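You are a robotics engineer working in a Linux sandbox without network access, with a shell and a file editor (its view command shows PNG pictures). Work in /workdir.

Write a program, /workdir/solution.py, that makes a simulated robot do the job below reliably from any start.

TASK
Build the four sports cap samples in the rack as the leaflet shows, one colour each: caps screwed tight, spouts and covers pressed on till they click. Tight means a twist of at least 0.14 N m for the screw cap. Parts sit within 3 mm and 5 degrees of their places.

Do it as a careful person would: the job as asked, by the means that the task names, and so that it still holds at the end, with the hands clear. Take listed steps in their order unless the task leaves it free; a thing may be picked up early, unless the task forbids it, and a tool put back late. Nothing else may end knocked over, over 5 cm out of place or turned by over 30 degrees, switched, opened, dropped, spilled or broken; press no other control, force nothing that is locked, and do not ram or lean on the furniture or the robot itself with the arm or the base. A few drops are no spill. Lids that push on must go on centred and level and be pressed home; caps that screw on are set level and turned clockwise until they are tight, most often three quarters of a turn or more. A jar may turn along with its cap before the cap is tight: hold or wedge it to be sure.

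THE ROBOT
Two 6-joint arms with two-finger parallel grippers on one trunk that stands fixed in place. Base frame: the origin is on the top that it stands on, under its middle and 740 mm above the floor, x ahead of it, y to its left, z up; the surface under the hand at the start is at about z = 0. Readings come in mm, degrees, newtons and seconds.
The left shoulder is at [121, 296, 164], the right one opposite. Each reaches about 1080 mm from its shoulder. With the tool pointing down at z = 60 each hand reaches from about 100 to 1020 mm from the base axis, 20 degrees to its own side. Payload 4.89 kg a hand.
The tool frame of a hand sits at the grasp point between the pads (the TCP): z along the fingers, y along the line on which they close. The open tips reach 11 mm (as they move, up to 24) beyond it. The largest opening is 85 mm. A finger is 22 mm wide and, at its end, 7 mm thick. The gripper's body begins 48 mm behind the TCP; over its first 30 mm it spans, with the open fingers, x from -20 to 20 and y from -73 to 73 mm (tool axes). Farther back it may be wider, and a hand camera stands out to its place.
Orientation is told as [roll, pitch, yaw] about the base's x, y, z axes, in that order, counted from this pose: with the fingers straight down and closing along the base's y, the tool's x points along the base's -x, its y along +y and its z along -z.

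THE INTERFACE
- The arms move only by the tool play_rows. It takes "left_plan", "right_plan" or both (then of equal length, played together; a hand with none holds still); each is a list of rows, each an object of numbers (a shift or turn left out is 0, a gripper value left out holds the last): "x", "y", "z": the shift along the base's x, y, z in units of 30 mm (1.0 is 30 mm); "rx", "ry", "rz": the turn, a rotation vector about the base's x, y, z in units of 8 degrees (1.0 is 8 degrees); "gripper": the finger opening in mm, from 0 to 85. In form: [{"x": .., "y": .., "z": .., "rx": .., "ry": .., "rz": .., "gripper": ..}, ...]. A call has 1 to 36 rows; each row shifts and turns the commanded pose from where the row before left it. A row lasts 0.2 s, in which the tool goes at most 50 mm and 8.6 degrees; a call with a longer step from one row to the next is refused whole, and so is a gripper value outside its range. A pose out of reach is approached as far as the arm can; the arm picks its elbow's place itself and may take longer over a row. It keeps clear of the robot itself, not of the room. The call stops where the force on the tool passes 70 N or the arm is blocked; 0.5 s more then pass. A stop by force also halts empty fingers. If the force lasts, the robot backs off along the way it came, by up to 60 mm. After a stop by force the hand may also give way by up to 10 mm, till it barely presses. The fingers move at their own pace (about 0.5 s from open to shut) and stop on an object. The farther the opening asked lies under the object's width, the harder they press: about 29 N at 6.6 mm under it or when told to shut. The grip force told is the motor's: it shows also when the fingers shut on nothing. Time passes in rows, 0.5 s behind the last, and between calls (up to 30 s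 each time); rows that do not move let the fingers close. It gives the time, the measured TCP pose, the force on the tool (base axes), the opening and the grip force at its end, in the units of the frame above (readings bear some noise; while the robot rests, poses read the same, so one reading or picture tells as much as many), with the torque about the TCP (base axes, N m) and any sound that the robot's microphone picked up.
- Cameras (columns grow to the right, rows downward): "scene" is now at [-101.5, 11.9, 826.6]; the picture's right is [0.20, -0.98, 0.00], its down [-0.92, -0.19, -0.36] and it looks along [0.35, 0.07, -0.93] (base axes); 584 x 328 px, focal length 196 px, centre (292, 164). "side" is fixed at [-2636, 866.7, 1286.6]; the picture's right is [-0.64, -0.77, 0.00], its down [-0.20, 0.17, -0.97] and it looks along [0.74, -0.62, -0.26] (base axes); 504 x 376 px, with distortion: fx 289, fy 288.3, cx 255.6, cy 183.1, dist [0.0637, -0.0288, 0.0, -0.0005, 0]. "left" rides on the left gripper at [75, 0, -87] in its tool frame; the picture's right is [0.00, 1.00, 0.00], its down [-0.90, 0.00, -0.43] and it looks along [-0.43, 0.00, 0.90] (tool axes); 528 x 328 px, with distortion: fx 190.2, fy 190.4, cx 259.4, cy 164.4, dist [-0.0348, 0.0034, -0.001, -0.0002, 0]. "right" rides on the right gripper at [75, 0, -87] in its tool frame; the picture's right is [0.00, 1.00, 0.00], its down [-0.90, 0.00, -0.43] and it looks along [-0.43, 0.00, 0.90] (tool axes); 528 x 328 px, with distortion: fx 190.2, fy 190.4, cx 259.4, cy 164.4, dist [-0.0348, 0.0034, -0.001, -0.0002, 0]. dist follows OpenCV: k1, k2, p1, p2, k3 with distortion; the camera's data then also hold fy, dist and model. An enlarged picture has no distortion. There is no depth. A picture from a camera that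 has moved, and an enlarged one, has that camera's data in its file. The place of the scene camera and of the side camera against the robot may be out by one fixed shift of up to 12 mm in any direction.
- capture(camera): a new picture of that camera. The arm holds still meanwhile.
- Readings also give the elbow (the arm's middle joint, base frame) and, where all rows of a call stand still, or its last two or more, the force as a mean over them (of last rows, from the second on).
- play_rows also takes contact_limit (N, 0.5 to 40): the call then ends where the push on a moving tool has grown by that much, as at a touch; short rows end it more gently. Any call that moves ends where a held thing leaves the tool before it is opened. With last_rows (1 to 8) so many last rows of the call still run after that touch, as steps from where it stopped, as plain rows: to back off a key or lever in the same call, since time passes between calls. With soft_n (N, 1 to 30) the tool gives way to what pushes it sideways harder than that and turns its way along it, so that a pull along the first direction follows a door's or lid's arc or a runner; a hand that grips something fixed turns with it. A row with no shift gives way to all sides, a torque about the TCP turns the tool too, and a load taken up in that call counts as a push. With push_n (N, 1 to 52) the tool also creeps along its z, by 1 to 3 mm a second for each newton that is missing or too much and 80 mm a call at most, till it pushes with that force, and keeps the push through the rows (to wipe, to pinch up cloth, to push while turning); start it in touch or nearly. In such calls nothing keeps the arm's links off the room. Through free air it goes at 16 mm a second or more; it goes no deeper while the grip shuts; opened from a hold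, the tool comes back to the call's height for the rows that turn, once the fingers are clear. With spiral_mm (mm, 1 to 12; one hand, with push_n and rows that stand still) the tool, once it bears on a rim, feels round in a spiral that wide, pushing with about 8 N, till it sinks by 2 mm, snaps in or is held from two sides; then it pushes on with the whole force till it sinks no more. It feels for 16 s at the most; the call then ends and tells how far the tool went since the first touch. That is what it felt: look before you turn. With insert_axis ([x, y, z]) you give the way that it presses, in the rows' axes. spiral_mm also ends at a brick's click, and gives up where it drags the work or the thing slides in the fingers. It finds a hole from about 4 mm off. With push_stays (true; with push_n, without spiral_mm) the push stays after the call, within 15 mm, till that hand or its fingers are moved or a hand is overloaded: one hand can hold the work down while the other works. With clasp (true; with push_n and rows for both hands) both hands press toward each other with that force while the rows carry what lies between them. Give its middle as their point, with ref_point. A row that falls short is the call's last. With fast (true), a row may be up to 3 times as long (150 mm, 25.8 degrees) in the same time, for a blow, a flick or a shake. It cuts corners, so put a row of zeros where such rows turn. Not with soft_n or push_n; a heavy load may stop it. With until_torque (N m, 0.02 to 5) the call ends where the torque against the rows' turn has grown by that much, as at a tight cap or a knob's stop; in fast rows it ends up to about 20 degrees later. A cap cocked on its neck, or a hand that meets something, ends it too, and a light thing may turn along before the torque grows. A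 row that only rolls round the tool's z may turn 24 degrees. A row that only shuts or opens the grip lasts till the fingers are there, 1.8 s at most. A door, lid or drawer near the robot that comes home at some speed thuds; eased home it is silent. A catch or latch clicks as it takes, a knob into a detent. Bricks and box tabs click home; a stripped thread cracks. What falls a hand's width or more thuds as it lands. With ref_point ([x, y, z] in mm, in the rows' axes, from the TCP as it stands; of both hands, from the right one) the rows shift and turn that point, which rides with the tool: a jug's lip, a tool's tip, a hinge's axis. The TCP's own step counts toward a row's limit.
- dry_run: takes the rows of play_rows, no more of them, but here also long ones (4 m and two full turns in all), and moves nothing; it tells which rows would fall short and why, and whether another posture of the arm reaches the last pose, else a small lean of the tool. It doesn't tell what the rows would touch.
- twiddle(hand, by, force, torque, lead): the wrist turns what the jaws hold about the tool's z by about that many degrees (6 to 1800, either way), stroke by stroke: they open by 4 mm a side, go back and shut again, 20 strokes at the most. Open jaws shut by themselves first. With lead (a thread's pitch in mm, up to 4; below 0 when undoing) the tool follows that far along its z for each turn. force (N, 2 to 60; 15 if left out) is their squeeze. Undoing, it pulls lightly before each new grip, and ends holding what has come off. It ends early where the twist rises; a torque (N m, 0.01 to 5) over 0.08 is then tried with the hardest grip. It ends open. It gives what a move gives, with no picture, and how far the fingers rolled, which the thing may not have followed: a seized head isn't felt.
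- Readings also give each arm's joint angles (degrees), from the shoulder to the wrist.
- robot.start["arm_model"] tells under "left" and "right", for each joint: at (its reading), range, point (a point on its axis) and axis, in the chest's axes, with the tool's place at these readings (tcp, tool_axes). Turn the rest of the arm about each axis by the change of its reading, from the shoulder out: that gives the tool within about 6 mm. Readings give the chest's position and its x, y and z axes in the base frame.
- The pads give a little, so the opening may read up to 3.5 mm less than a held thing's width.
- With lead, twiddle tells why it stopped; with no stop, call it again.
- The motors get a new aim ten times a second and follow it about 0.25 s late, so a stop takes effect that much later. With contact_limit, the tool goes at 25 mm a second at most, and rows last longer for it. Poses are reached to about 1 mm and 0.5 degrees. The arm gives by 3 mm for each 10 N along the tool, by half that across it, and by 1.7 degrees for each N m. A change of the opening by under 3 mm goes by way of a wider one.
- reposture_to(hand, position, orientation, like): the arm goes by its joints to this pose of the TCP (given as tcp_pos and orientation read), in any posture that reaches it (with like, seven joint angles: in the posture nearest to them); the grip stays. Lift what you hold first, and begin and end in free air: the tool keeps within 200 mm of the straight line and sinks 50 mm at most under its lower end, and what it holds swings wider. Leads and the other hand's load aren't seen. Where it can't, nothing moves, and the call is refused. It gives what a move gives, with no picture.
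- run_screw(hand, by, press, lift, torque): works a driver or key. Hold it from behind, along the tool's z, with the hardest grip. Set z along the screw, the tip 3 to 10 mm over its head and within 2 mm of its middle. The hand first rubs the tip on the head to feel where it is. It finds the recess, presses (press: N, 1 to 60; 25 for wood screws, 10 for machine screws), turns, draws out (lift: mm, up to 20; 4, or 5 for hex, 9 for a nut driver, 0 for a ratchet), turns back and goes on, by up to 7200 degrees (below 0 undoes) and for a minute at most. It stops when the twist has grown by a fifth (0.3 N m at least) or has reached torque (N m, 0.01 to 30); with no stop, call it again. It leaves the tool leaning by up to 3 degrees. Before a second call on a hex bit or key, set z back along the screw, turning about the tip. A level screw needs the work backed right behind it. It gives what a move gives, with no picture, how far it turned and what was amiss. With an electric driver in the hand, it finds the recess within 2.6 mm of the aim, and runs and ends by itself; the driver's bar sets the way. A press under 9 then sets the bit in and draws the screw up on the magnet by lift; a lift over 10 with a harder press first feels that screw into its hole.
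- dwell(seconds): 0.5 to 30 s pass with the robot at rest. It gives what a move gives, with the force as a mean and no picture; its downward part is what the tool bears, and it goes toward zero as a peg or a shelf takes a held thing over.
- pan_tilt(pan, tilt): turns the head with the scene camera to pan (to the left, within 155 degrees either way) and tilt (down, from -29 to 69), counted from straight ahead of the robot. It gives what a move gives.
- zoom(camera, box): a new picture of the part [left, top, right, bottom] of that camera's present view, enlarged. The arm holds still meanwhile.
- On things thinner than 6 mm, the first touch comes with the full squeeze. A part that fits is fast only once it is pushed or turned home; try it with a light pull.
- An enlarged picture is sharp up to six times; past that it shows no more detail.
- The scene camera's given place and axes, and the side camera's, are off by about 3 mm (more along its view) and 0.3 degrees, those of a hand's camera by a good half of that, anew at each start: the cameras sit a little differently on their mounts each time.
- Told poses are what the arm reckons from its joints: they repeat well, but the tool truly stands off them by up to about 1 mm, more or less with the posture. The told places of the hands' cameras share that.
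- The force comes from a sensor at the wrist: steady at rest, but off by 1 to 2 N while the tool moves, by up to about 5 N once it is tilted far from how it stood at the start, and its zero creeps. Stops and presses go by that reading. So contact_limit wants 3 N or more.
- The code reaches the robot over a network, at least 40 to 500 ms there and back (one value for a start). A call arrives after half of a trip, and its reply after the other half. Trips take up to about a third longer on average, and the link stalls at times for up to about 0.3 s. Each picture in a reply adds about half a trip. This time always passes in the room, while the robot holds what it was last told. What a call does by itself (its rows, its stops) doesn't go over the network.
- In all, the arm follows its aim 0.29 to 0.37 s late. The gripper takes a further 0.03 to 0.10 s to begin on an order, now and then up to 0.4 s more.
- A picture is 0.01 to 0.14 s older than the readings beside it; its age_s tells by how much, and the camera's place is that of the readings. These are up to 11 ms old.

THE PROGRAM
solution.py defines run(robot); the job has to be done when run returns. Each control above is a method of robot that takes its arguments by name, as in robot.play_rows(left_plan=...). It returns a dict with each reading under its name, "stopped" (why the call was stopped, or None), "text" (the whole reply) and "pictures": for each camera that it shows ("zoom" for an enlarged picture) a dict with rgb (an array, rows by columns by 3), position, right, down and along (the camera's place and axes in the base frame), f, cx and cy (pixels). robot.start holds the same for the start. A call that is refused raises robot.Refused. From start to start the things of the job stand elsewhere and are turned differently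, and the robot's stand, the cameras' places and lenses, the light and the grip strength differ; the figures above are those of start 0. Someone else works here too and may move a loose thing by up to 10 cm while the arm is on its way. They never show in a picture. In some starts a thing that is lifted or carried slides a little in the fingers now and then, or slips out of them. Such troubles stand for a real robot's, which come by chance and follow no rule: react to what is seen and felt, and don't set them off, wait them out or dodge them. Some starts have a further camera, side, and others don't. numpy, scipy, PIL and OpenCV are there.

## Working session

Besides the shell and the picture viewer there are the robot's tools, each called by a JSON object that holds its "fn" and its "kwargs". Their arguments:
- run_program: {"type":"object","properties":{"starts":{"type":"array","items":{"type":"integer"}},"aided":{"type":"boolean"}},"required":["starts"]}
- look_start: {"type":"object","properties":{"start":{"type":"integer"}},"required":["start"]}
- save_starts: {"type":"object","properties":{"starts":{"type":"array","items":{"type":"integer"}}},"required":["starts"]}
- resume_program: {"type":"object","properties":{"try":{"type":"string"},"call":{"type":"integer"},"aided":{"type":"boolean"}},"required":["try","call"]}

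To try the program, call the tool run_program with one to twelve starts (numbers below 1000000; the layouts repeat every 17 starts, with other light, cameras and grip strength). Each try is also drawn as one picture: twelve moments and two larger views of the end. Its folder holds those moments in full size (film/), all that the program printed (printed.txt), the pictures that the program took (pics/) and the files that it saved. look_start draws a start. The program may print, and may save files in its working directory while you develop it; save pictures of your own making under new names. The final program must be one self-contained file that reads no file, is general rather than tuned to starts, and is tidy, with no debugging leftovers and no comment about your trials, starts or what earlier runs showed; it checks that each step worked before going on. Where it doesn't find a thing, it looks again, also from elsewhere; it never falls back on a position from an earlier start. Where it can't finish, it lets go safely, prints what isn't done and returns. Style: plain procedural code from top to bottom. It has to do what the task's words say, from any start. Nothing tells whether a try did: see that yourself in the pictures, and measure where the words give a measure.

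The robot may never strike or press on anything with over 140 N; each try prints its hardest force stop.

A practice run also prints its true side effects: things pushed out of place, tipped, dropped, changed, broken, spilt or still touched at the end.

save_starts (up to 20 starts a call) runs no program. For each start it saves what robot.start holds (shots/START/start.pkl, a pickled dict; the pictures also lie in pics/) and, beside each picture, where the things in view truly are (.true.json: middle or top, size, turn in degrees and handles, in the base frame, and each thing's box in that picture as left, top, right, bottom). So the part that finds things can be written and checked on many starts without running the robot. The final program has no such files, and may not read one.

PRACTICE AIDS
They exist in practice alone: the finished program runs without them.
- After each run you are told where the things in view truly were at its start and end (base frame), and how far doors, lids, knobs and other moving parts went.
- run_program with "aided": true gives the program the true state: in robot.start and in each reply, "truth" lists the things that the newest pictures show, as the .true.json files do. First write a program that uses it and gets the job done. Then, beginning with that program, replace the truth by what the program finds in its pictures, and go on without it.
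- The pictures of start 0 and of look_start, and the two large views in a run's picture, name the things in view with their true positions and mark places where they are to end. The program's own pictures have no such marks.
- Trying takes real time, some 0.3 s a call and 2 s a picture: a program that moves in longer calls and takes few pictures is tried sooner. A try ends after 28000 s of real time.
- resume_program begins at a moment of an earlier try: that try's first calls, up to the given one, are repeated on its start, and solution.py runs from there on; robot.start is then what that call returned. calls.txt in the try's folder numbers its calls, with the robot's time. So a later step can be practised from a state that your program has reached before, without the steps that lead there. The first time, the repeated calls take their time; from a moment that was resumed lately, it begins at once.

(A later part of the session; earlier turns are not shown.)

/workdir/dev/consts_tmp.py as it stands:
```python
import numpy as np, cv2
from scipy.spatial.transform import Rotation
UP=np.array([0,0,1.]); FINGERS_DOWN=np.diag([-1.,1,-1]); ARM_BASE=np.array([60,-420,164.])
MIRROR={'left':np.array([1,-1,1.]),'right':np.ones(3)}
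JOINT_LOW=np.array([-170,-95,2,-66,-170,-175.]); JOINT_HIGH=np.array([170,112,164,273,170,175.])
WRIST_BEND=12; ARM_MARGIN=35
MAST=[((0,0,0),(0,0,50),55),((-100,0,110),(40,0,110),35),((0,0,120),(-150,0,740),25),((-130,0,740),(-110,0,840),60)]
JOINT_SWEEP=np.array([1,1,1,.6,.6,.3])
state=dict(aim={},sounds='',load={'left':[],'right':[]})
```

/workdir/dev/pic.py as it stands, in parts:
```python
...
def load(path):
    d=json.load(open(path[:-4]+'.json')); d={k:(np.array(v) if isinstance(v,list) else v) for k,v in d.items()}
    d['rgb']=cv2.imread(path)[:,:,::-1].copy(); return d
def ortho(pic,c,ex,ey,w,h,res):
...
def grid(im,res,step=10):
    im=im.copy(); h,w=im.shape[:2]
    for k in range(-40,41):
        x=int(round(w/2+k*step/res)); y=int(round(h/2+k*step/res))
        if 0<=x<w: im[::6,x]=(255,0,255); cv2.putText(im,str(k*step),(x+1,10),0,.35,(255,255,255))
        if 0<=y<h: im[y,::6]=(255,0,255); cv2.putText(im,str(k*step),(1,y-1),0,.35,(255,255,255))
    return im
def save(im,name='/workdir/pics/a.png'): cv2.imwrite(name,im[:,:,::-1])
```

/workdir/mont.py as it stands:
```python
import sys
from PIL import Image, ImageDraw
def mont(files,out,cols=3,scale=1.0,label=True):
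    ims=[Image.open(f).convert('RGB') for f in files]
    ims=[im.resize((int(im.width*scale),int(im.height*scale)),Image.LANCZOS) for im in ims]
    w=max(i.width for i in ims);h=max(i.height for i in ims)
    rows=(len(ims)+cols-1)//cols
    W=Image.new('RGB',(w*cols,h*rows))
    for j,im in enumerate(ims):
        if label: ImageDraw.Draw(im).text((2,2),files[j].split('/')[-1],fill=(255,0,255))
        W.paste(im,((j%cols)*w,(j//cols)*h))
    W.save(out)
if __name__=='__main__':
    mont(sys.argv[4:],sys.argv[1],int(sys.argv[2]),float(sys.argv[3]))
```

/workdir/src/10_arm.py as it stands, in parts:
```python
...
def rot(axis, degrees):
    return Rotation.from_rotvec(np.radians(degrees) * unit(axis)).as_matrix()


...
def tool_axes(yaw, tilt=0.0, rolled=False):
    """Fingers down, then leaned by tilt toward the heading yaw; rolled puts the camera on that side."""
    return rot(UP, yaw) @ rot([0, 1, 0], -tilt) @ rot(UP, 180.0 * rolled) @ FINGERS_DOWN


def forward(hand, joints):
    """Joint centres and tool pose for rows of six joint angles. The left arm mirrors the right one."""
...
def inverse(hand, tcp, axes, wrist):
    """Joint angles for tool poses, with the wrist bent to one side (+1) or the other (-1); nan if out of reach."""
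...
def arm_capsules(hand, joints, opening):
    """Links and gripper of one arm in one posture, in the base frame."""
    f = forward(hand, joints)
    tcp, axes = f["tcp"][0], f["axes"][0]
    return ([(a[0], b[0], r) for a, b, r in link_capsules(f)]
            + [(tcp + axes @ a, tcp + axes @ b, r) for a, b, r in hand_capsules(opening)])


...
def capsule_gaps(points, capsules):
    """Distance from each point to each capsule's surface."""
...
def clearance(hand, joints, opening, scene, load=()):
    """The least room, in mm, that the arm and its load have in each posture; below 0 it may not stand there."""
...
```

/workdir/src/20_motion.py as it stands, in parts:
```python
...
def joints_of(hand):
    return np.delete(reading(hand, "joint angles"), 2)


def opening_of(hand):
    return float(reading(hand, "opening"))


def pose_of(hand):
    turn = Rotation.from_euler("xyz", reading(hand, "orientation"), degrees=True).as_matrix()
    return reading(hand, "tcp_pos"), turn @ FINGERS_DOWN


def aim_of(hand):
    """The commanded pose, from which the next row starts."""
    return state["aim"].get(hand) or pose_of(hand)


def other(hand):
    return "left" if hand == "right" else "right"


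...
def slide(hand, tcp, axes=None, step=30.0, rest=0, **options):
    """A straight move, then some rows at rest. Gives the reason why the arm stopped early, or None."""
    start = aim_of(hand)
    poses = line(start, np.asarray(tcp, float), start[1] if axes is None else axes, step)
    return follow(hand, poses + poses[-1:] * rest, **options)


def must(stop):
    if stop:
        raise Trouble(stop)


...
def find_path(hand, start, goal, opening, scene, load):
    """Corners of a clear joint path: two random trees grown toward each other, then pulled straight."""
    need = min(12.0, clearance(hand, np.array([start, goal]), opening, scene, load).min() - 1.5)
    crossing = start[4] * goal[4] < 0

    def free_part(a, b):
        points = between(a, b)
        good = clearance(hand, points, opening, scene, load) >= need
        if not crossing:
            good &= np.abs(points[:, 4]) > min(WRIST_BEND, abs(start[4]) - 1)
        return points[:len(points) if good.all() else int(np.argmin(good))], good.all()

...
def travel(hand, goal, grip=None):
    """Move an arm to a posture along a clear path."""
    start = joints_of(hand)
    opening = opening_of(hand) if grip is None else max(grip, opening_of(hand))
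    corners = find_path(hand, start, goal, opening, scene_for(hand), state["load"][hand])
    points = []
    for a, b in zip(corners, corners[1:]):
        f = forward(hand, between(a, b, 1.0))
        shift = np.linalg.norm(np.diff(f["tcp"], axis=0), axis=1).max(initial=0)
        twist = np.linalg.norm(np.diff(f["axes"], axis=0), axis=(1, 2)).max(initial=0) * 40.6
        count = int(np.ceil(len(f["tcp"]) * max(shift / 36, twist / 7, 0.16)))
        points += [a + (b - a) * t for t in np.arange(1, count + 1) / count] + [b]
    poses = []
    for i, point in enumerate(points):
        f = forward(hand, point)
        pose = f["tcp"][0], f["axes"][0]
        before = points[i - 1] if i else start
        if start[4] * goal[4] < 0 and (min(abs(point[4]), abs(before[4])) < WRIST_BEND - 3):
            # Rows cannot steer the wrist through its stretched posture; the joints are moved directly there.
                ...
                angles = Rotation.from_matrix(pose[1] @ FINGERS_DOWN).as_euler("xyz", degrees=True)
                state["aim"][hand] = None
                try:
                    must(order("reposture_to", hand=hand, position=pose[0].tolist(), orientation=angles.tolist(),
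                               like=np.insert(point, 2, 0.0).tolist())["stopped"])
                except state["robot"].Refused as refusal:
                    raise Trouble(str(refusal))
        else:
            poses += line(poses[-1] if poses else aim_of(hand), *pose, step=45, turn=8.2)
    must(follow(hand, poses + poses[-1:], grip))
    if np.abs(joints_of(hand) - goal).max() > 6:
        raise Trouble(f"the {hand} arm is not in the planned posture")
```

```bash
cd /workdir
ls -l --time-style=full-iso runs/024_start4 runs/024_start4/pics | awk '{print $7,$9}' | (head -16; tail -4); ls runs/024_start4/pics | wc -l; ls -l --time-style=full-iso solution.py; cat dev/e4.py dev/e5.py; ls runs/009_start4/pics runs/010_start4/pics; cat runs/022_start4/pics/230_zoom.json; cat runs/020_start4/pics/188_left.json
```

```text
 
 
00:00:00.000000000 calls.txt
14:08:19.267664204 film
00:00:00.000000000 film.png
14:08:00.616265010 pics
14:08:00.631663418 printed.txt
14:02:54.730594563 solution.py
 
 
 
00:00:00.000000000 238_left.json
00:00:00.000000000 238_left.png
00:00:00.000000000 255_left.json
00:00:00.000000000 255_left.png
00:00:00.000000000 257_left.json
90
-rw-r--r-- 1 agent agent 20637 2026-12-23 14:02:45.464043275 +0000 solution.py
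def run(robot):
    begin(robot)
    h='right'
    H=np.array([300.,-33,0])
    C=pick(h,'screw cap',[162,-112],26,55)
    zoom_at(h,C+[0,0,180],2.5); tr('screw cap',C,20)
    move(h,H+[0,0,170],down(60))
    move(h,H+[0,0,135],down(60))
    zoom_at(h,H+[0,0,105],2.5); tr('screw cap',H,20)
    move(h,H+[0,0,105],down(60),step=2,contact_limit=4)
    zoom_at(h,H+[0,0,105],2.5); tr('screw cap',H,20); tr('preform',H,20)
    for i in range(4):
        r=call('play_rows',right_plan=[dict(rz=-1)]*5,push_n=6,until_torque=0.2); show(h,'turn')
        zoom_at(h,H+[0,0,105],2.5); tr('screw cap',H,20); tr('preform',H,20)
    for i in range(3):
        r=call('twiddle',hand=h,by=270,force=25,torque=0.2,lead=2.7); show(h,'twiddle')
        zoom_at(h,H+[0,0,105],2.5); tr('screw cap',H,20); tr('preform',H,20); tr('sample rack',H)
def run(robot):
    begin(robot)
    h='left'
    a=np.array([np.cos(np.radians(4)),np.sin(np.radians(4)),0])
    G=np.array([326,402,24.])-5*a
    R=rot(Z,4)@rot([0,1,0],40)@DOWN
    T=G-12*R[:,2]
    move(h,T+[0,0,150],R,grip=42,quiet=True)
    move(h,T+[0,0,40],R,quiet=True)
    move(h,T,R,contact_limit=8)
    grip(h,0)
    move(h,T+[0,0,120],R,step=20,quiet=True)
    R2=rot(Z,-40)@rot([0,1,0],-50)@DOWN
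    H=np.array([300.,33,42])
    G2=H+[0,0,41.5+60]
    move(h,[420,200,220],down(0),quiet=True)
    move(h,G2-12*R2[:,2]+[0,0,40],R2,quiet=True)
    move(h,G2-12*R2[:,2]+[0,0,-50],R2,quiet=True)
    move(h,G2-12*R2[:,2]+[0,0,-80],R2,contact_limit=8)
    grip(h,45)
    p,R=pose(h)
    move(h,p-40*R[:,2],R)
    R3=rot(Z,-40)@rot([0,1,0],-65)@DOWN
    T=np.array([300,33,63.])-12*R3[:,2]
    move(h,T-40*R3[:,2],R3)
    zoom_at(h,H+[0,0,30],1.5); tr('preform',H)
    h='right'
    H=np.array([300.,33,0])
    C=pick(h,'screw cap',[162,-112],26,55)
    move(h,H+[0,0,170],down(90))
    move(h,H+[0,0,135],down(90))
    zoom_at(h,H+[0,0,105],2.5); tr('screw cap',H,20)
    move(h,H+[0,0,105],down(90),step=2,contact_limit=4)
    zoom_at(h,H+[0,0,105],2.5); tr('screw cap',H,20); tr('preform',H,20)
    for i in range(3):
        r=call('play_rows',right_plan=[dict(rz=-1)]*5,push_n=6,until_torque=0.2); show(h,'turn')
        zoom_at('left',H+[0,0,90],2.5); tr('screw cap',H,20); tr('preform',H,20)
runs/009_start4/pics:
035_right.json
035_right.png
041_right.json
041_right.png
046_right.json
046_right.png
052_zoom.json
052_zoom.png
056_zoom.json
056_zoom.png
058_zoom.json
058_zoom.png
061_zoom.json
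061_zoom.png
063_zoom.json
063_zoom.png
065_zoom.json
065_zoom.png
068_zoom.json
068_zoom.png
070_zoom.json
070_zoom.png
072_zoom.json
072_zoom.png
075_zoom.json
075_zoom.png

runs/010_start4/pics:
035_right.json
035_right.png
041_right.json
041_right.png
047_zoom.json
047_zoom.png
050_zoom.json
050_zoom.png
053_zoom.json
053_zoom.png
055_zoom.json
055_zoom.png
057_zoom.json
057_zoom.png
060_zoom.json
060_zoom.png
062_zoom.json
062_zoom.png
065_zoom.json
065_zoom.png
068_zoom.json
068_zoom.png
071_zoom.json
071_zoom.png
{"position": [276.0, -273.3, 251.7], "right": [0.2559, -0.9667, -0.0035], "down": [-0.8722, -0.2324, 0.4304], "along": [-0.4169, -0.1071, -0.9026], "f": 561.4, "cx": 263.7, "cy": 54.1, "age_s": 0.106}{"position": [172.1, -192.8, 208.2], "right": [0.4974, -0.8675, -0.0037], "down": [-0.7815, -0.4499, 0.4322], "along": [-0.3767, -0.212, -0.9018], "f": 190.2, "cx": 259.4, "cy": 164.4, "fy": 190.4, "dist": [-0.0348, 0.0034, -0.001, -0.0002, 0], "model": "radial", "age_s": 0.11}
```

View /workdir/runs/020_start4/pics/197_left.png

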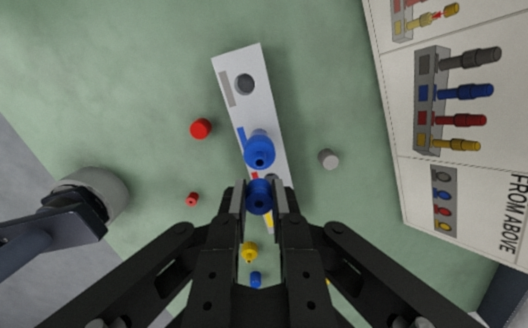

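```bash
cd /workdir
python3 mont.py pics/m.png 4 0.8 $(for s in $(seq 0 16); do echo shots/$s/pics/000_scene.png; done) $(ls shots/*/pics/000_side.png | head -3); python3 - <<'EOF'
import pickle
for s in range(17):
    d=pickle.load(open(f'/workdir/shots/{s}/start.pkl','rb'))
    print(s,d['left_tcp_pos'],d['right_tcp_pos'],d['chest position'],d['left_joint angles'][5],d['right_joint angles'][5],[round(x) for x in d['pictures']['scene']['position']], round(d['pictures']['left']['f']),round(d['pictures']['right']['f']),d['pictures']['left']['rgb'].shape)
print(d.keys())
EOF
```

```text
0 [477.8, 478.3, 330.2] [553.8, -88.0, 307.4] [0.0, 0.2, 163.8] 90.0 89.9 [-102, 12, 827] 190 190 (328, 528, 3)
1 [548.9, 356.4, 351.2] [620.4, -268.1, 309.2] [-0.0, 0.2, 164.1] 90.0 90.0 [-98, 11, 829] 190 190 (328, 528, 3)
2 [506.2, 509.7, 256.5] [473.9, 26.7, 321.9] [0.0, 0.1, 164.0] 90.0 90.0 [-100, 15, 828] 190 190 (328, 528, 3)
3 [552.9, 364.2, 359.3] [557.5, -64.7, 269.2] [-0.2, 0.0, 164.1] 90.0 90.0 [-100, 12, 828] 190 190 (328, 528, 3)
4 [559.3, 45.5, 318.6] [489.0, -490.2, 323.7] [0.1, -0.1, 164.0] 90.0 90.0 [-91, -7, 834] 190 190 (328, 528, 3)
5 [685.5, 315.3, 258.1] [536.8, -161.7, 333.8] [0.1, -0.0, 164.0] 90.0 90.0 [-104, 26, 828] 190 190 (328, 528, 3)
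6 [567.3, 205.0, 253.1] [582.7, -218.8, 275.1] [0.0, -0.0, 163.9] 89.9 89.9 [-97, -8, 830] 190 190 (328, 528, 3)
7 [596.2, 271.3, 254.8] [572.0, -183.9, 272.4] [-0.0, 0.2, 163.8] 90.0 90.0 [-726, 2101, 1565] 190 190 (328, 528, 3)
8 [605.5, 387.4, 258.4] [515.4, -222.1, 343.7] [-0.1, 0.1, 163.9] 90.0 90.0 [-98, 6, 829] 190 190 (328, 528, 3)
9 [529.7, 184.3, 337.8] [532.6, -176.2, 358.2] [0.1, 0.0, 164.0] 90.0 90.0 [-96, -9, 830] 190 190 (328, 528, 3)
10 [631.4, 242.6, 304.6] [643.8, -261.0, 255.3] [-0.1, -0.1, 164.1] 90.0 90.0 [-3320, 74, 1446] 190 190 (328, 528, 3)
11 [595.6, 426.2, 305.3] [560.3, -14.1, 259.3] [-0.0, -0.1, 164.0] 90.0 90.0 [-101, 7, 826] 190 190 (328, 528, 3)
12 [619.5, 216.0, 299.5] [597.4, -310.0, 263.5] [0.0, -0.0, 164.0] 90.0 90.0 [-99, 8, 828] 190 190 (328, 528, 3)
13 [479.5, 454.5, 346.0] [558.7, -56.3, 304.4] [-0.1, -0.3, 163.9] 90.0 90.0 [560, 2106, 1600] 190 190 (328, 528, 3)
14 [519.6, 213.4, 357.8] [663.9, -319.5, 279.9] [0.0, 0.0, 164.0] 90.0 90.0 [-98, 4, 828] 190 190 (328, 528, 3)
15 [467.7, 83.4, 360.4] [543.7, -273.2, 355.7] [0.1, -0.2, 164.2] 90.0 90.0 [-652, 1206, 1144] 190 190 (328, 528, 3)
16 [554.3, 86.6, 325.5] [478.0, -352.0, 264.1] [0.1, -0.0, 164.0] 90.0 89.9 [-1826, 1195, 1579] 190 190 (328, 528, 3)
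dict_keys(['stopped', 'text', 'clock', 'left_tcp_pos', 'left_orientation', 'left_ft_force', 'left_ft_torque', 'left_opening', 'left_grasp_force', 'left_joint angles', 'left_elbow', 'right_tcp_pos', 'right_orientation', 'right_ft_force', 'right_ft_torque', 'right_opening', 'right_grasp_force', 'right_joint angles', 'right_elbow', 'chest position', 'chest axes', 'pictures', 'arm_model'])
```

View /workdir/pics/m.png

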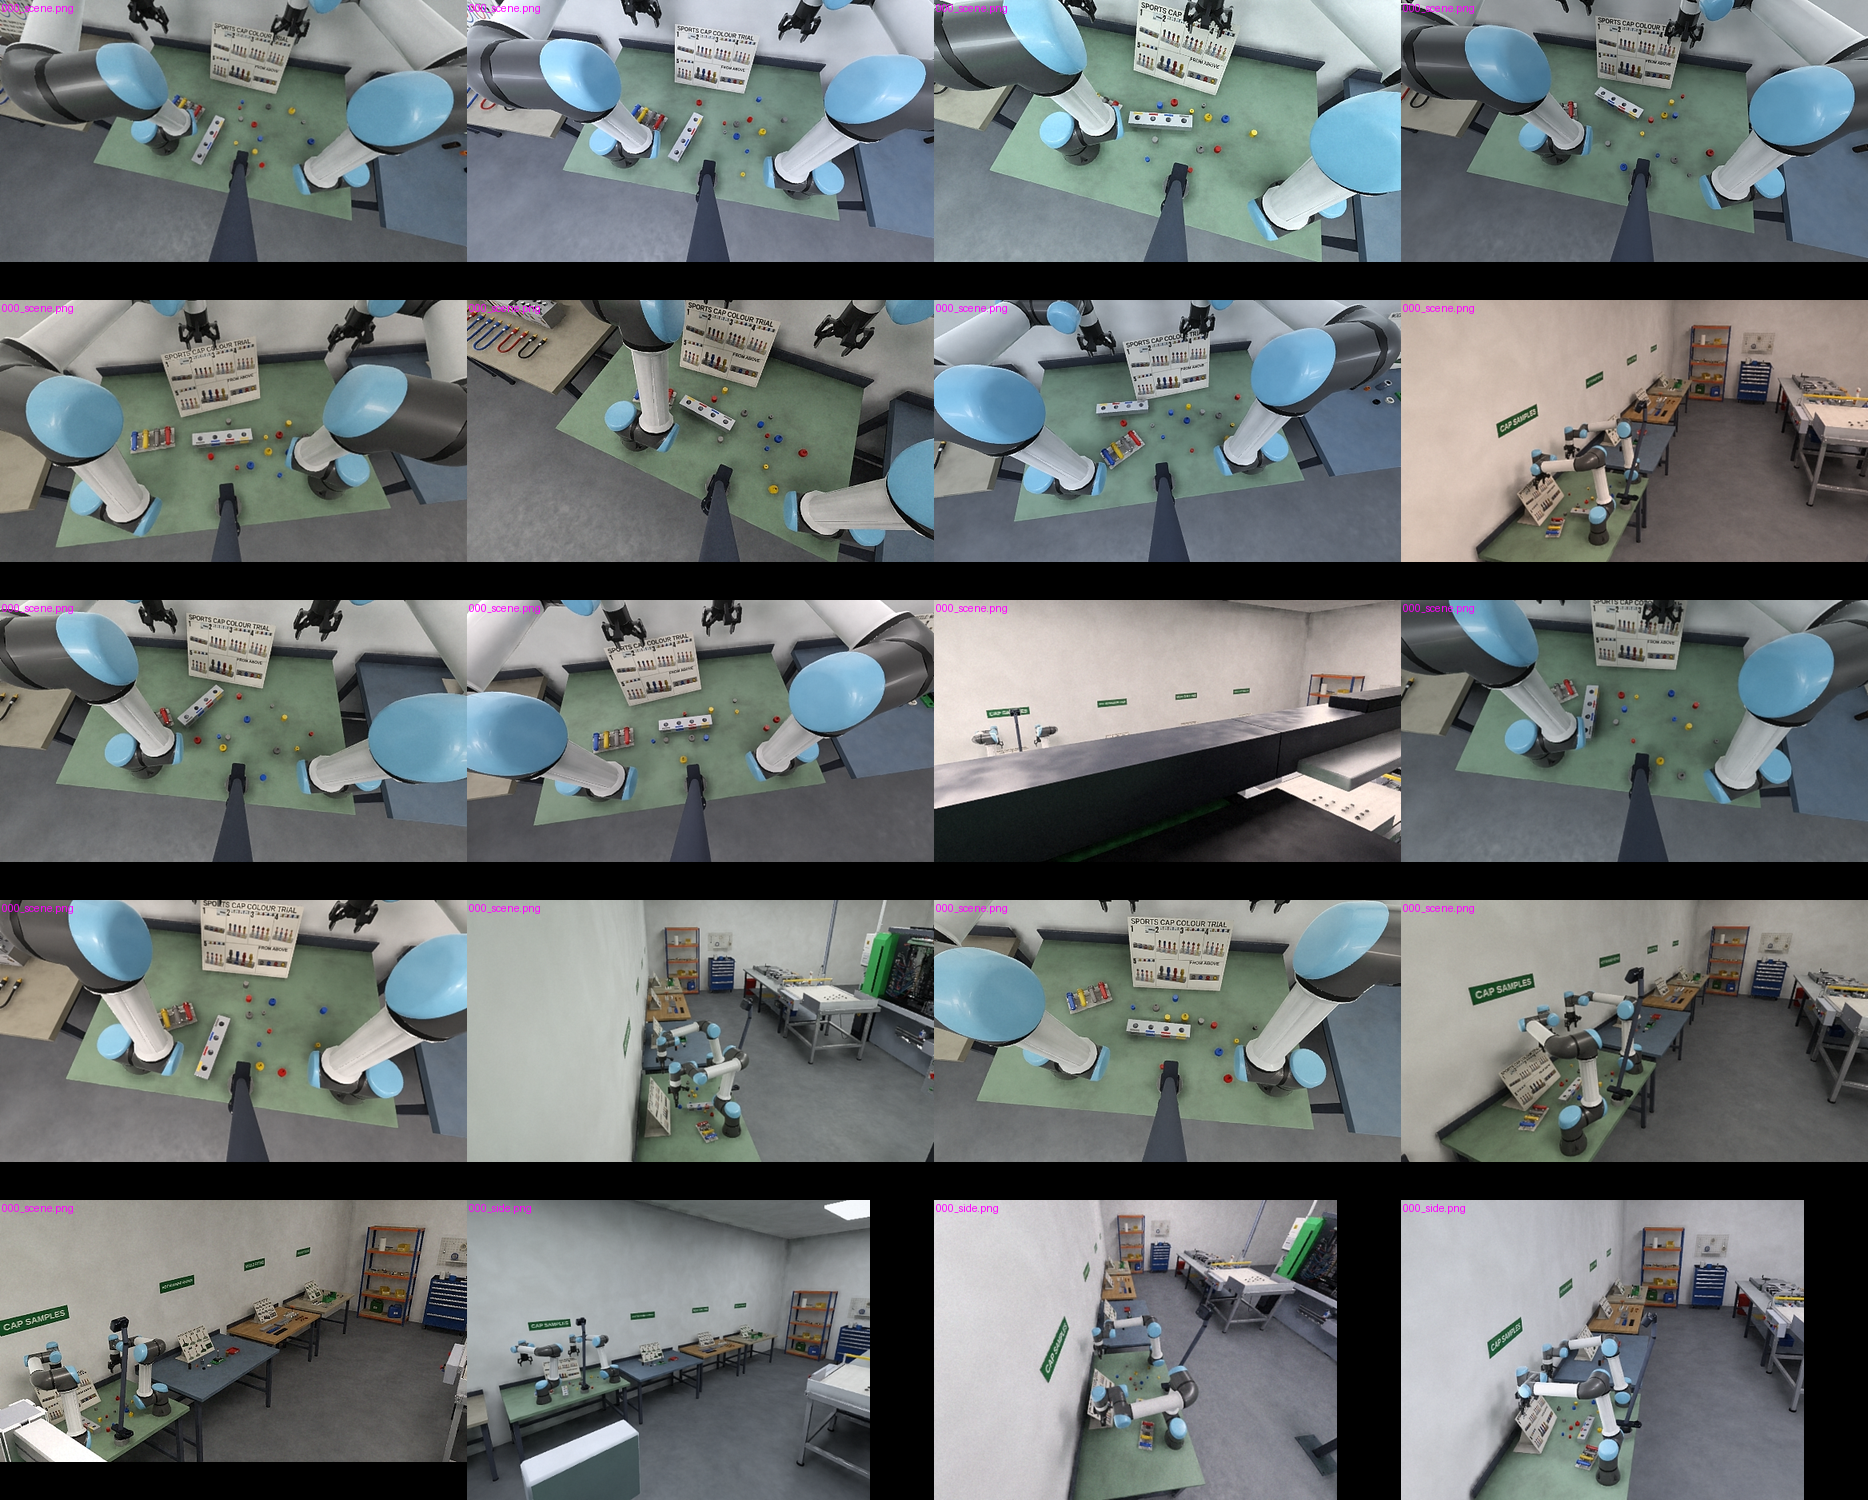

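```bash
cd /workdir && cat > dev/nbv.py <<'EOF'
exec(open('/workdir/dev/consts_tmp.py').read()); exec(open('/workdir/src/10_arm.py').read())
PARK=np.array([-155,-15,68,53,90,0.])
cells=np.array([(x,y,10.) for x in np.arange(-40,661,35.) for y in np.arange(-560,621,35.)])
keep=(np.hypot(cells[:,0]-60,np.abs(cells[:,1])-420)>105)&(np.hypot(cells[:,0],cells[:,1])>70)
cells=cells[keep]
wt=np.where((cells[:,0]>0)&(cells[:,0]<600)&(cells[:,1]>-500)&(cells[:,1]<560),1,.3)
CAM=np.array([75,0,-87.]); CR=np.array([[0,1,0],[-0.903,0,-0.43],[-0.43,0,0.903]])
cand=[]
for h in('right','left'):
    o='left' if h=='right' else 'right'
    oa=arm_capsules(o,PARK,85)
    sc=dict(capsules=MAST,boxes=[(np.array([400,0,140.]),np.eye(3),np.array([150,900,140.]))],arm=oa)
    G=[(x,y,yaw) for x in np.arange(150,560,50) for y in np.arange(-500,501,50) for yaw in np.arange(-180,180,30)]
    P=np.array([(x,y,400.) for x,y,_ in G]); A=np.array([tool_axes(g[2]) for g in G])
    q=inverse(h,P,A,1); rm=clearance(h,q,85,sc)
    for i in np.flatnonzero((rm>15)&(np.abs(q[:,5])<150)):
        c=P[i]+A[i]@CAM; L=(cells-c)@A[i]@CR.T
        u=190*L[:,0]/L[:,2]; v=164+190*L[:,1]/L[:,2]
        vis=(L[:,2]>0)&(np.abs(u)<145-8)&(v>8)&(v<180-8)
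        idx=np.flatnonzero(vis)
        pts=c+(cells[idx]-c)[:,None]*np.linspace(.15,1,16)[None,:,None]
        g=capsule_gaps(pts,arm_capsules(h,q[i],85)[:7]+oa[:9]+MAST).min((1,2))
        vis[idx[g<8]]=False
        cand.append((h,G[i],vis,q[i]))
print(len(cand))
V=np.array([c[2] for c in cand]); seen=np.zeros(len(cells))
def pick(n,base):
    S=[]
    def val(S): 
        s=base+V[S].sum(0); return (wt*(np.minimum(s,1)+.25*np.minimum(np.maximum(s-1,0),1))).sum()
    for k in range(n):
        s=base+V[S].sum(0); S.append(int(np.argmax(V@(wt*np.where(s==0,1,np.where(s==1,.25,0))))))
    for it in range(5):
        for k in range(n):
            s=base+V[S[:k]+S[k+1:]].sum(0); S[k]=int(np.argmax(V@(wt*np.where(s==0,1,np.where(s==1,.25,0)))))
    s=V[S].sum(0); print('covered',(s>0).mean(),(s>0)[wt==1].mean(),(s>1)[wt==1].mean())
    for i in sorted(S): print(cand[i][0],[int(v) for v in cand[i][1]],cand[i][3].round())
    print('unseen',cells[(s==0)&(wt==1)][:,:2].astype(int).tolist())
    return S
S=pick(7,seen)
for i in range(len(cand)):
    if any(np.hypot(*(np.array(cand[i][1][:2])-cand[j][1][:2]))<120 for j in S): V[i]=False
S2=pick(7,seen)
EOF
python3 dev/nbv.py
```

```text
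2572
covered 0.9769938650306749 1.0 0.9678111587982833
right [150, 200, 0] [69. 17. 62. 79. 90. 69.]
right [300, -150, -90] [ 27. -20.  99.  78.  90. 117.]
right [300, 150, 90] [ 55.  16.  64.  80.  90. -35.]
right [350, -450, -90] [-33. -31. 104.  73.  90.  57.]
right [400, -300, 90] [ -2. -21.  99.  78.  90. -92.]
right [500, 200, -180] [  44.   44.   19.   64.   90. -136.]
left [350, 450, 90] [-33. -31. 104.  73.  90.  57.]
unseen []
covered 0.946319018404908 0.9978540772532188 0.927038626609442
right [150, -50, 0] [ 56. -18.  97.  79.  90.  56.]
right [150, 0, -180] [  60.  -11.   92.   81.   90. -120.]
right [500, -400, -90] [-15.  -9.  91.  81.  90.  75.]
right [500, 0, -180] [  31.   15.   66.   80.   90. -149.]
left [450, 350, 90] [-10. -15.  95.  80.  90.  80.]
left [500, -200, -180] [  44.   44.   19.   64.   90. -136.]
left [500, 450, 90] [-22.  -9.  91.  81.  90.  68.]
unseen [[30, 525]]
```

```bash
cd /workdir && cat >> dev/nbv.py <<'EOF'
V=np.array([c[2] for c in cand]); isr=np.array([c[0]=='right' for c in cand]); Q=np.array([c[3] for c in cand])
def pick2(hands,ban,seed):
    rng=np.random.default_rng(seed)
    S=[int(rng.choice(np.flatnonzero(isr==h))) for h in hands]
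    for it in range(6):
        for k in range(len(S)):
            s=V[S[:k]+S[k+1:]].sum(0); sc=V@(wt*np.where(s==0,1,np.where(s==1,.2,0)))-999*(isr!=hands[k])-999*ban-0.02*np.abs(Q[:,5]-30)
            S[k]=int(np.argmax(sc))
    s=V[S].sum(0); return (wt*(np.minimum(s,1)+.2*(s>1))).sum(),S,s
ban=np.zeros(len(cand))
for rnd in range(2):
    _,S,s=max((pick2([1,1,1,1,0,0],ban,k) for k in range(30)),key=lambda t:t[0])
    print('covered',(s>0).mean(),(s>0)[wt==1].mean(),(s>1)[wt==1].mean(),cells[(s==0)&(wt==1)][:,:2].astype(int).tolist())
    for i in sorted(S): print(cand[i][0],[int(v) for v in cand[i][1]],cand[i][3].round())
    ban=np.array([any(np.hypot(*(np.array(c[1][:2])-cand[j][1][:2]))<110 for j in S) for c in cand])*1.
EOF
python3 dev/nbv.py | tail -14
```

```text
covered 0.9754601226993865 1.0 0.8326180257510729 []
right [150, 50, 0] [63. -4. 86. 82. 90. 63.]
right [300, 150, 90] [ 55.  16.  64.  80.  90. -35.]
right [400, -400, -90] [-20. -23. 100.  77.  90.  70.]
right [500, 150, 0] [42. 34. 38. 72. 90. 42.]
left [300, -250, -90] [ 59.  32.  41.  73.  90. -31.]
left [350, 450, 90] [-33. -31. 104.  73.  90.  57.]
covered 0.9217791411042945 1.0 0.8648068669527897 []
right [300, -100, 90] [ 34. -15.  95.  80.  90. -56.]
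right [300, 300, 120] [ 61.  44.  20.  64.  90. -59.]
right [350, -500, -90] [-42. -29. 103.  74.  90.  48.]
right [500, -150, 0] [16.  1. 81. 82. 90. 16.]
left [150, -100, 0] [65.  3. 79. 82. 90. 65.]
left [400, 350, 90] [-11. -22. 100.  77.  90.  79.]
```

```bash
cd /workdir && cat > dev/chk.py <<'EOF'
exec(open('/workdir/dev/consts_tmp.py').read()); exec(open('/workdir/src/10_arm.py').read()); exec(open('/workdir/src/20_motion.py').read())
import pickle
for s in range(17):
    d=pickle.load(open(f'/workdir/shots/{s}/start.pkl','rb')); state['readings']=d
    o=''
    for h in('left','right'):
        p,A=pose_of(h); f=forward(h,joints_of(h)); pic=d['pictures'][h]
        C=np.array([pic['right'],pic['down'],pic['along']]).T
        o+=f" {(f['tcp'][0]-p).round(1)} {(A.T@(np.array(pic['position'])-p)).round(1)} {(A.T@C)[:,2].round(3)} {pic['f']} {pic['cx']} {pic['cy']}"
    print(s,o)
print({k:type(v) for k,v in pic.items()})
EOF
python3 dev/chk.py; python3 - <<'EOF'
import sys; sys.path.insert(0,'/workdir/dev')
from pic import *
ims=[]
for s in (4,9,14):
    p=load(f'/workdir/shots/{s}/pics/000_scene.png'); ims.append(grid(ortho(p,[400,0,0],[0,-1,0],[-1,0,0],1600,1200,3),3,100))
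save(np.hstack(ims))
EOF
```

```text
0  [ 0.  -0.5 -0.1] [ 74.   -0.6 -87.5] [-0.429 -0.001  0.903] 190.2 259.4 164.4 [-0.7  0.2 -0.4] [ 75.1  -0.6 -87.1] [-0.429 -0.001  0.903] 190.2 259.4 164.4
1  [0.2 0.4 0.4] [ 75.    0.7 -87.4] [-0.431 -0.     0.902] 190.2 259.4 164.4 [ 0.1 -0.2  0.8] [ 74.7   0.2 -87.3] [-0.43   0.     0.903] 190.2 259.4 164.4
2  [0.1 0.1 0.2] [ 74.6  -0.8 -87.7] [-0.431  0.     0.902] 190.2 259.4 164.4 [-0.1  0.3 -0. ] [ 75.7  -0.4 -86.9] [-0.431 -0.     0.902] 190.2 259.4 164.4
3  [-0.3 -0.2 -0.4] [ 74.5  -0.1 -87.6] [-0.43  -0.001  0.903] 190.2 259.4 164.4 [-0.3  0.2 -0.9] [ 75.2  -0.5 -86.7] [-0.431 -0.001  0.902] 190.2 259.4 164.4
4  [-0.1 -0.3  0.1] [ 74.7  -0.8 -87.6] [-0.431  0.001  0.902] 190.2 259.4 164.4 [-0.5 -0.2  0.1] [ 75.6  -0.2 -87.1] [-0.432  0.001  0.902] 190.2 259.4 164.4
5  [-0.3  0.   0. ] [ 74.8   1.  -87.7] [-0.431  0.     0.902] 190.2 259.4 164.4 [-0.1 -0.4  0.3] [ 74.5  -0.3 -86.8] [-0.43   0.     0.903] 190.2 259.4 164.4
6  [-0.2 -0.5 -0. ] [ 75.2   0.7 -87.5] [-0.43   0.001  0.903] 190.2 259.4 164.4 [-0.1  0.3 -0.1] [ 74.6   0.5 -87.1] [-0.43  -0.     0.903] 190.2 259.4 164.4
7  [ 0.4 -0.3  0.7] [ 74.1  -0.1 -87.5] [-0.431 -0.     0.902] 190.2 259.4 164.4 [-0.2 -0.1  0.2] [ 74.6  -0.9 -86.9] [-0.431  0.     0.902] 190.2 259.4 164.4
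8  [-0.3  0.2  0. ] [ 74.2   0.4 -87.4] [-0.43  -0.001  0.903] 190.2 259.4 164.4 [-0.1  0.6 -0.5] [ 74.7  -0.4 -87. ] [-0.43  -0.002  0.903] 190.2 259.4 164.4
9  [ 0.4  0.6 -0. ] [ 74.5  -0.6 -87.4] [-0.43  -0.001  0.903] 190.2 259.4 164.4 [ 0.2  0.1 -0.2] [ 75.5  -0.5 -86.8] [-0.43  -0.001  0.903] 190.2 259.4 164.4
10  [-0.1  0.1 -0.1] [ 74.6  -0.9 -87.6] [-0.43   0.     0.903] 190.2 259.4 164.4 [-0.1 -0.4  0.2] [ 75.9  -0.3 -87.2] [-0.43  -0.     0.903] 190.2 259.4 164.4
11  [ 0.1  0.5 -0.3] [ 76.    0.8 -87.9] [-0.432 -0.001  0.902] 190.2 259.4 164.4 [-0.1  0.6 -0.3] [ 74.4   0.8 -87.2] [-0.431 -0.001  0.902] 190.2 259.4 164.4
12  [-0.3 -0.7 -0.7] [ 75.4   0.8 -87.7] [-0.43   0.001  0.903] 190.2 259.4 164.4 [-0.2 -0.3 -0.1] [ 74.4   0.1 -87.3] [-0.43   0.001  0.903] 190.2 259.4 164.4
13  [ 0.1  0.3 -0.3] [ 76.4   0.  -87.5] [-0.431 -0.     0.902] 190.2 259.4 164.4 [ 0.3 -0.6 -0.3] [ 75.2   0.7 -86.9] [-0.431  0.     0.902] 190.2 259.4 164.4
14  [ 0.2 -0.2  0.4] [ 74.3  -0.6 -87.6] [-0.431 -0.     0.902] 190.2 259.4 164.4 [-0.4 -0.  -0.2] [ 75.4  -0.3 -87. ] [-0.431 -0.     0.902] 190.2 259.4 164.4
15  [-0.3 -0.2 -0.4] [ 74.6  -0.9 -87.8] [-0.43  -0.001  0.903] 190.2 259.4 164.4 [ 0.1 -0.1  0.2] [ 75.3  -0.4 -87. ] [-0.43  -0.002  0.903] 190.2 259.4 164.4
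16  [0.  0.1 0.4] [ 74.6   1.  -87.6] [-0.43   0.     0.903] 190.2 259.4 164.4 [ 0.3 -0.3 -0.2] [ 74.3  -0.1 -86.9] [-0.43   0.001  0.903] 190.2 259.4 164.4
{'position': <class 'numpy.ndarray'>, 'right': <class 'numpy.ndarray'>, 'down': <class 'numpy.ndarray'>, 'along': <class 'numpy.ndarray'>, 'f': <class 'float'>, 'cx': <class 'float'>, 'cy': <class 'float'>, 'fy': <class 'float'>, 'dist': <class 'numpy.ndarray'>, 'model': <class 'str'>, 'age_s': <class 'float'>, 'rgb': <class 'numpy.ndarray'>}
```

View /workdir/pics/a.png

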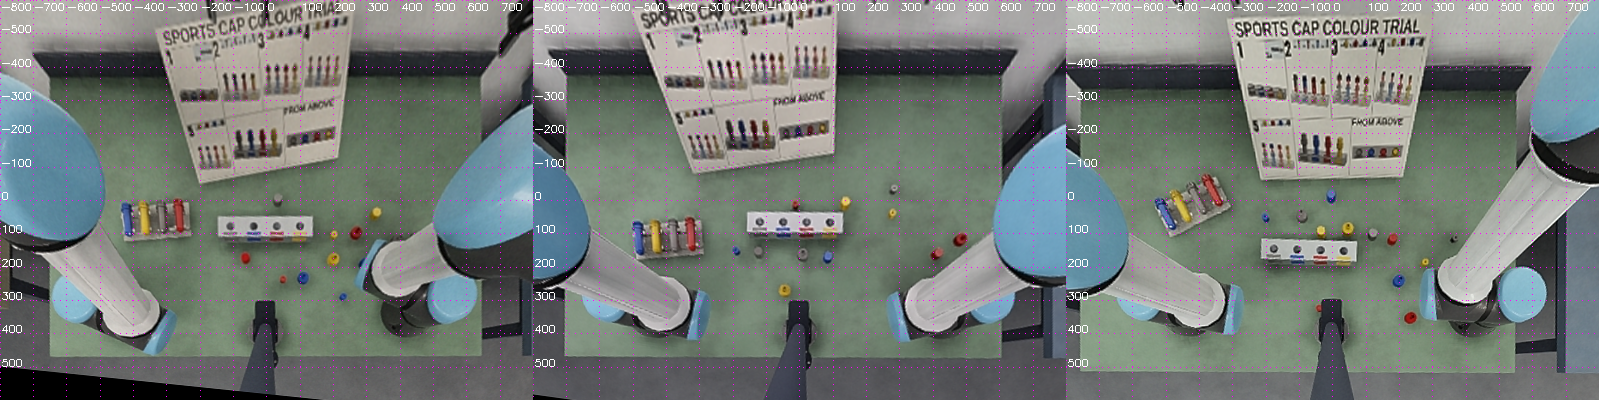

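```bash
cd /workdir && cat > src/00_head.py <<'EOF'
"""Build the four sports cap samples in the rack: preforms, then screw caps, spouts and dust covers.

Everything is found with the hand cameras. Lengths are in mm, angles in degrees, in the robot's base frame.
"""
import cv2
import numpy as np
from scipy import ndimage
from scipy.spatial.transform import Rotation

# The robot. Capsules are (end, end, radius), boxes are (centre, axes, half size).
UP = np.array([0.0, 0.0, 1.0])
FINGERS_DOWN = np.diag([-1.0, 1.0, -1.0])
HANDS = ("right", "left")
ARM_BASE = np.array([60.0, -420.0, 164.0])
MIRROR = {"right": np.ones(3), "left": np.array([1.0, -1.0, 1.0])}
JOINT_LOW = np.array([-170.0, -95, 2, -66, -170, -175])
JOINT_HIGH = np.array([170.0, 112, 164, 273, 170, 175])
JOINT_SWEEP = np.array([1, 1, 1, 0.6, 0.6, 0.3])
WRIST_BEND = 12
ARM_MARGIN = 35
PARKED = np.array([-155.0, -15, 68, 53, 90, 0])
MAST = [((0, 0, 0), (0, 0, 50), 55), ((-100, 0, 110), (40, 0, 110), 35),
        ((0, 0, 120), (-150, 0, 740), 25), ((-130, 0, 740), (-110, 0, 840), 60)]
WALL = (np.array([1250.0, 0, 0]), np.eye(3), np.array([500.0, 3000, 3000]))

# Hand places (x, y, yaw) from which the cameras see the whole bench past the arms, and a second set.
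SURVEYS = ([("right", 400, -400, -90), ("right", 500, 150, 0), ("right", 150, 50, 0), ("right", 300, 150, 90),
            ("left", 300, -250, -90), ("left", 350, 450, 90)],
           [("left", 400, 350, 90), ("left", 150, -100, 0), ("right", 300, 300, 120), ("right", 300, -100, 90),
            ("right", 500, -150, 0), ("right", 350, -500, -90)])
SURVEY_HEIGHT = 400

state = {}
EOF
python3 - <<'EOF'
import re
s=open('/workdir/src/20_motion.py').read()
s=s.replace('''    need = min(12.0, clearance(hand, np.array([start, goal]), opening, scene, load).min() - 1.5)
''','''    ends = np.array([start, goal])
    room_at_ends = clearance(hand, ends, opening, scene, load)
''')
s=s.replace('''        good = clearance(hand, points, opening, scene, load) >= need
''','''        from_ends = np.linalg.norm((points[:, None] - ends) * JOINT_SWEEP, axis=2)
        need = np.minimum((room_at_ends - 2 + 0.4 * from_ends).min(1), 12)
        good = clearance(hand, points, opening, scene, load) >= need
''')
s=s.replace('''    start = joints_of(hand)
    opening = opening_of(hand) if''','''    start = joints_of(hand)
    if np.linalg.norm(aim_of(hand)[0] - pose_of(hand)[0]) > 1.5:
        state["aim"][hand] = None
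    opening = opening_of(hand) if''')
s=s.replace('scene_for(hand), state["load"][hand])','scene_for(hand, state["floor"]), state["load"][hand])')
s=s.replace('max(shift / 36, twist / 7, 0.16)','max(shift / 44, twist / 8, 0.11)').replace('step=45, turn=8.2','step=48, turn=8.5')
open('/workdir/src/20_motion.py','w').write(s)
EOF
cat > dev/rec.py <<'EOF'

# ---- dev recorder
import pickle,time
LOG=[]
_order=order
def order(name,**k):
    r=_order(name,**k)
    if name in('zoom','capture'):
        import inspect
        tag=[f.function for f in inspect.stack()[1:6]]
        LOG.append(dict(tag=tag,note=state.get('note'),hand=k.get('camera'),box=k.get('box'),reply=r,readings={a:b for a,b in state['readings'].items() if a not in('pictures','text','truth')}))
    if 'truth' in r: state['truth']=r['truth']
    return r
def dump():
    for e in LOG:
        for p in e['reply']['pictures'].values(): p['rgb']=cv2.imencode('.png',np.asarray(p['rgb']))[1]
    pickle.dump(LOG,open('log.pkl','wb'))
EOF
cat > dev/e18.py <<'EOF'
def scene_for(hand, floor=0):
    boxes=[WALL]+list(state['boxes'].values())
    if floor: boxes.append((np.array([400.,0,0]),np.eye(3),np.array([500,1500,floor])))
    o=other(hand)
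    return dict(capsules=MAST,boxes=boxes,arm=arm_capsules(o,joints_of(o),opening_of(o)))
def use(hand):
    if np.abs(joints_of(other(hand))-PARKED).max()>5: travel(other(hand),PARKED)
def zoom_at(h,P,mag):
    p,R=pose_of(h); CAM=np.array([75,0,-87.]); CR=np.array([[0,1,0],[-0.903,0,-0.43],[-0.43,0,0.903]])
    c=CR@(R.T@(np.asarray(P)-p)-CAM); u=259.4+190.2*c[0]/c[2]; v=164.4+190.4*c[1]/c[2]
    w,hh=264/mag,164/mag
    return order('zoom',camera=h,box=[float(np.clip(u,w,528-w)-w),float(np.clip(v,hh,328-hh)-hh),float(np.clip(u,w,528-w)+w),float(np.clip(v,hh,328-hh)+hh)])['pictures']['zoom']
def hover(h,P,yaws,back=0):
    A=np.array([tool_axes(y) for y in yaws]); q=inverse(h,P-back*A[:,:,0],A,1); rm=clearance(h,q,85,scene_for(h))
    cost=np.where(rm>8,np.abs((q-joints_of(h))*JOINT_SWEEP).max(1),999); i=np.argmin(cost)
    if cost[i]<999: travel(h,q[i]); must(slide(h,aim_of(h)[0],rest=1)); return True
def run(robot):
    state.update(robot=robot,readings=robot.start,aim={},sounds='',load={'left':[],'right':[]},boxes={},floor=280)
    T={}
    try:
        for h in HANDS:
            p,A=pose_of(h); must(slide(h,[p[0],p[1],380],step=45))
        for h,x,y,yaw in SURVEYS[0]:
            use(h); travel(h,inverse(h,[x,y,SURVEY_HEIGHT],tool_axes(yaw),1)[0]); state['note']='survey'
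            r=order('zoom',camera=h,box=[115,0,405,180]); print(h,state['readings']['clock'])
            for t in r['truth']: T[t['name'],tuple(t['centre'])]=t
        T=list(T.values()); state['floor']=135
        L=[t for t in T if t['name']=='leaflet'][0]; Rl=rot(UP,L['yaw']+90)
        state['boxes']['leaflet']=(np.array([*L['centre'][:2],0])+Rl@[-96+67+45,0,133-23],Rl@rot([0,1,0],27),np.array([50,210,150.]))
        K=[t for t in T if t['name']=='sample rack'][0]; C=np.array([*K['centre'][:2],0])
        P=np.mean([t['centre'] for t in T if t['name']=='preform'],0); P[2]=0
        state['note']='cradle'
        if hover('left',P+[0,0,190],np.arange(0,360,20)): zoom_at('left',P+[0,0,24],2.2)
        for h in ('left','right'):
            use(h); state['note']='rack'
            for d in (0,90,180):
                if hover(h,C+[0,0,220],K['yaw']+90+d+np.array([-15,0,15])): zoom_at(h,C+[0,0,42],2.2)
        state['note']='part'
        for t in [t for t in T if t['name'] in('screw cap','spout','dust cover')][::3]:
            P=np.array([*t['centre'][:2],0])
            if hover('right',P+[0,0,170],np.arange(0,360,20)): zoom_at('right',P+[0,0,12],4)
    except Trouble as e: print('trouble',e)
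    dump()
EOF
cat src/00_head.py src/10_arm.py src/20_motion.py dev/rec.py dev/e18.py > solution.py
```

```text
(no output)
```

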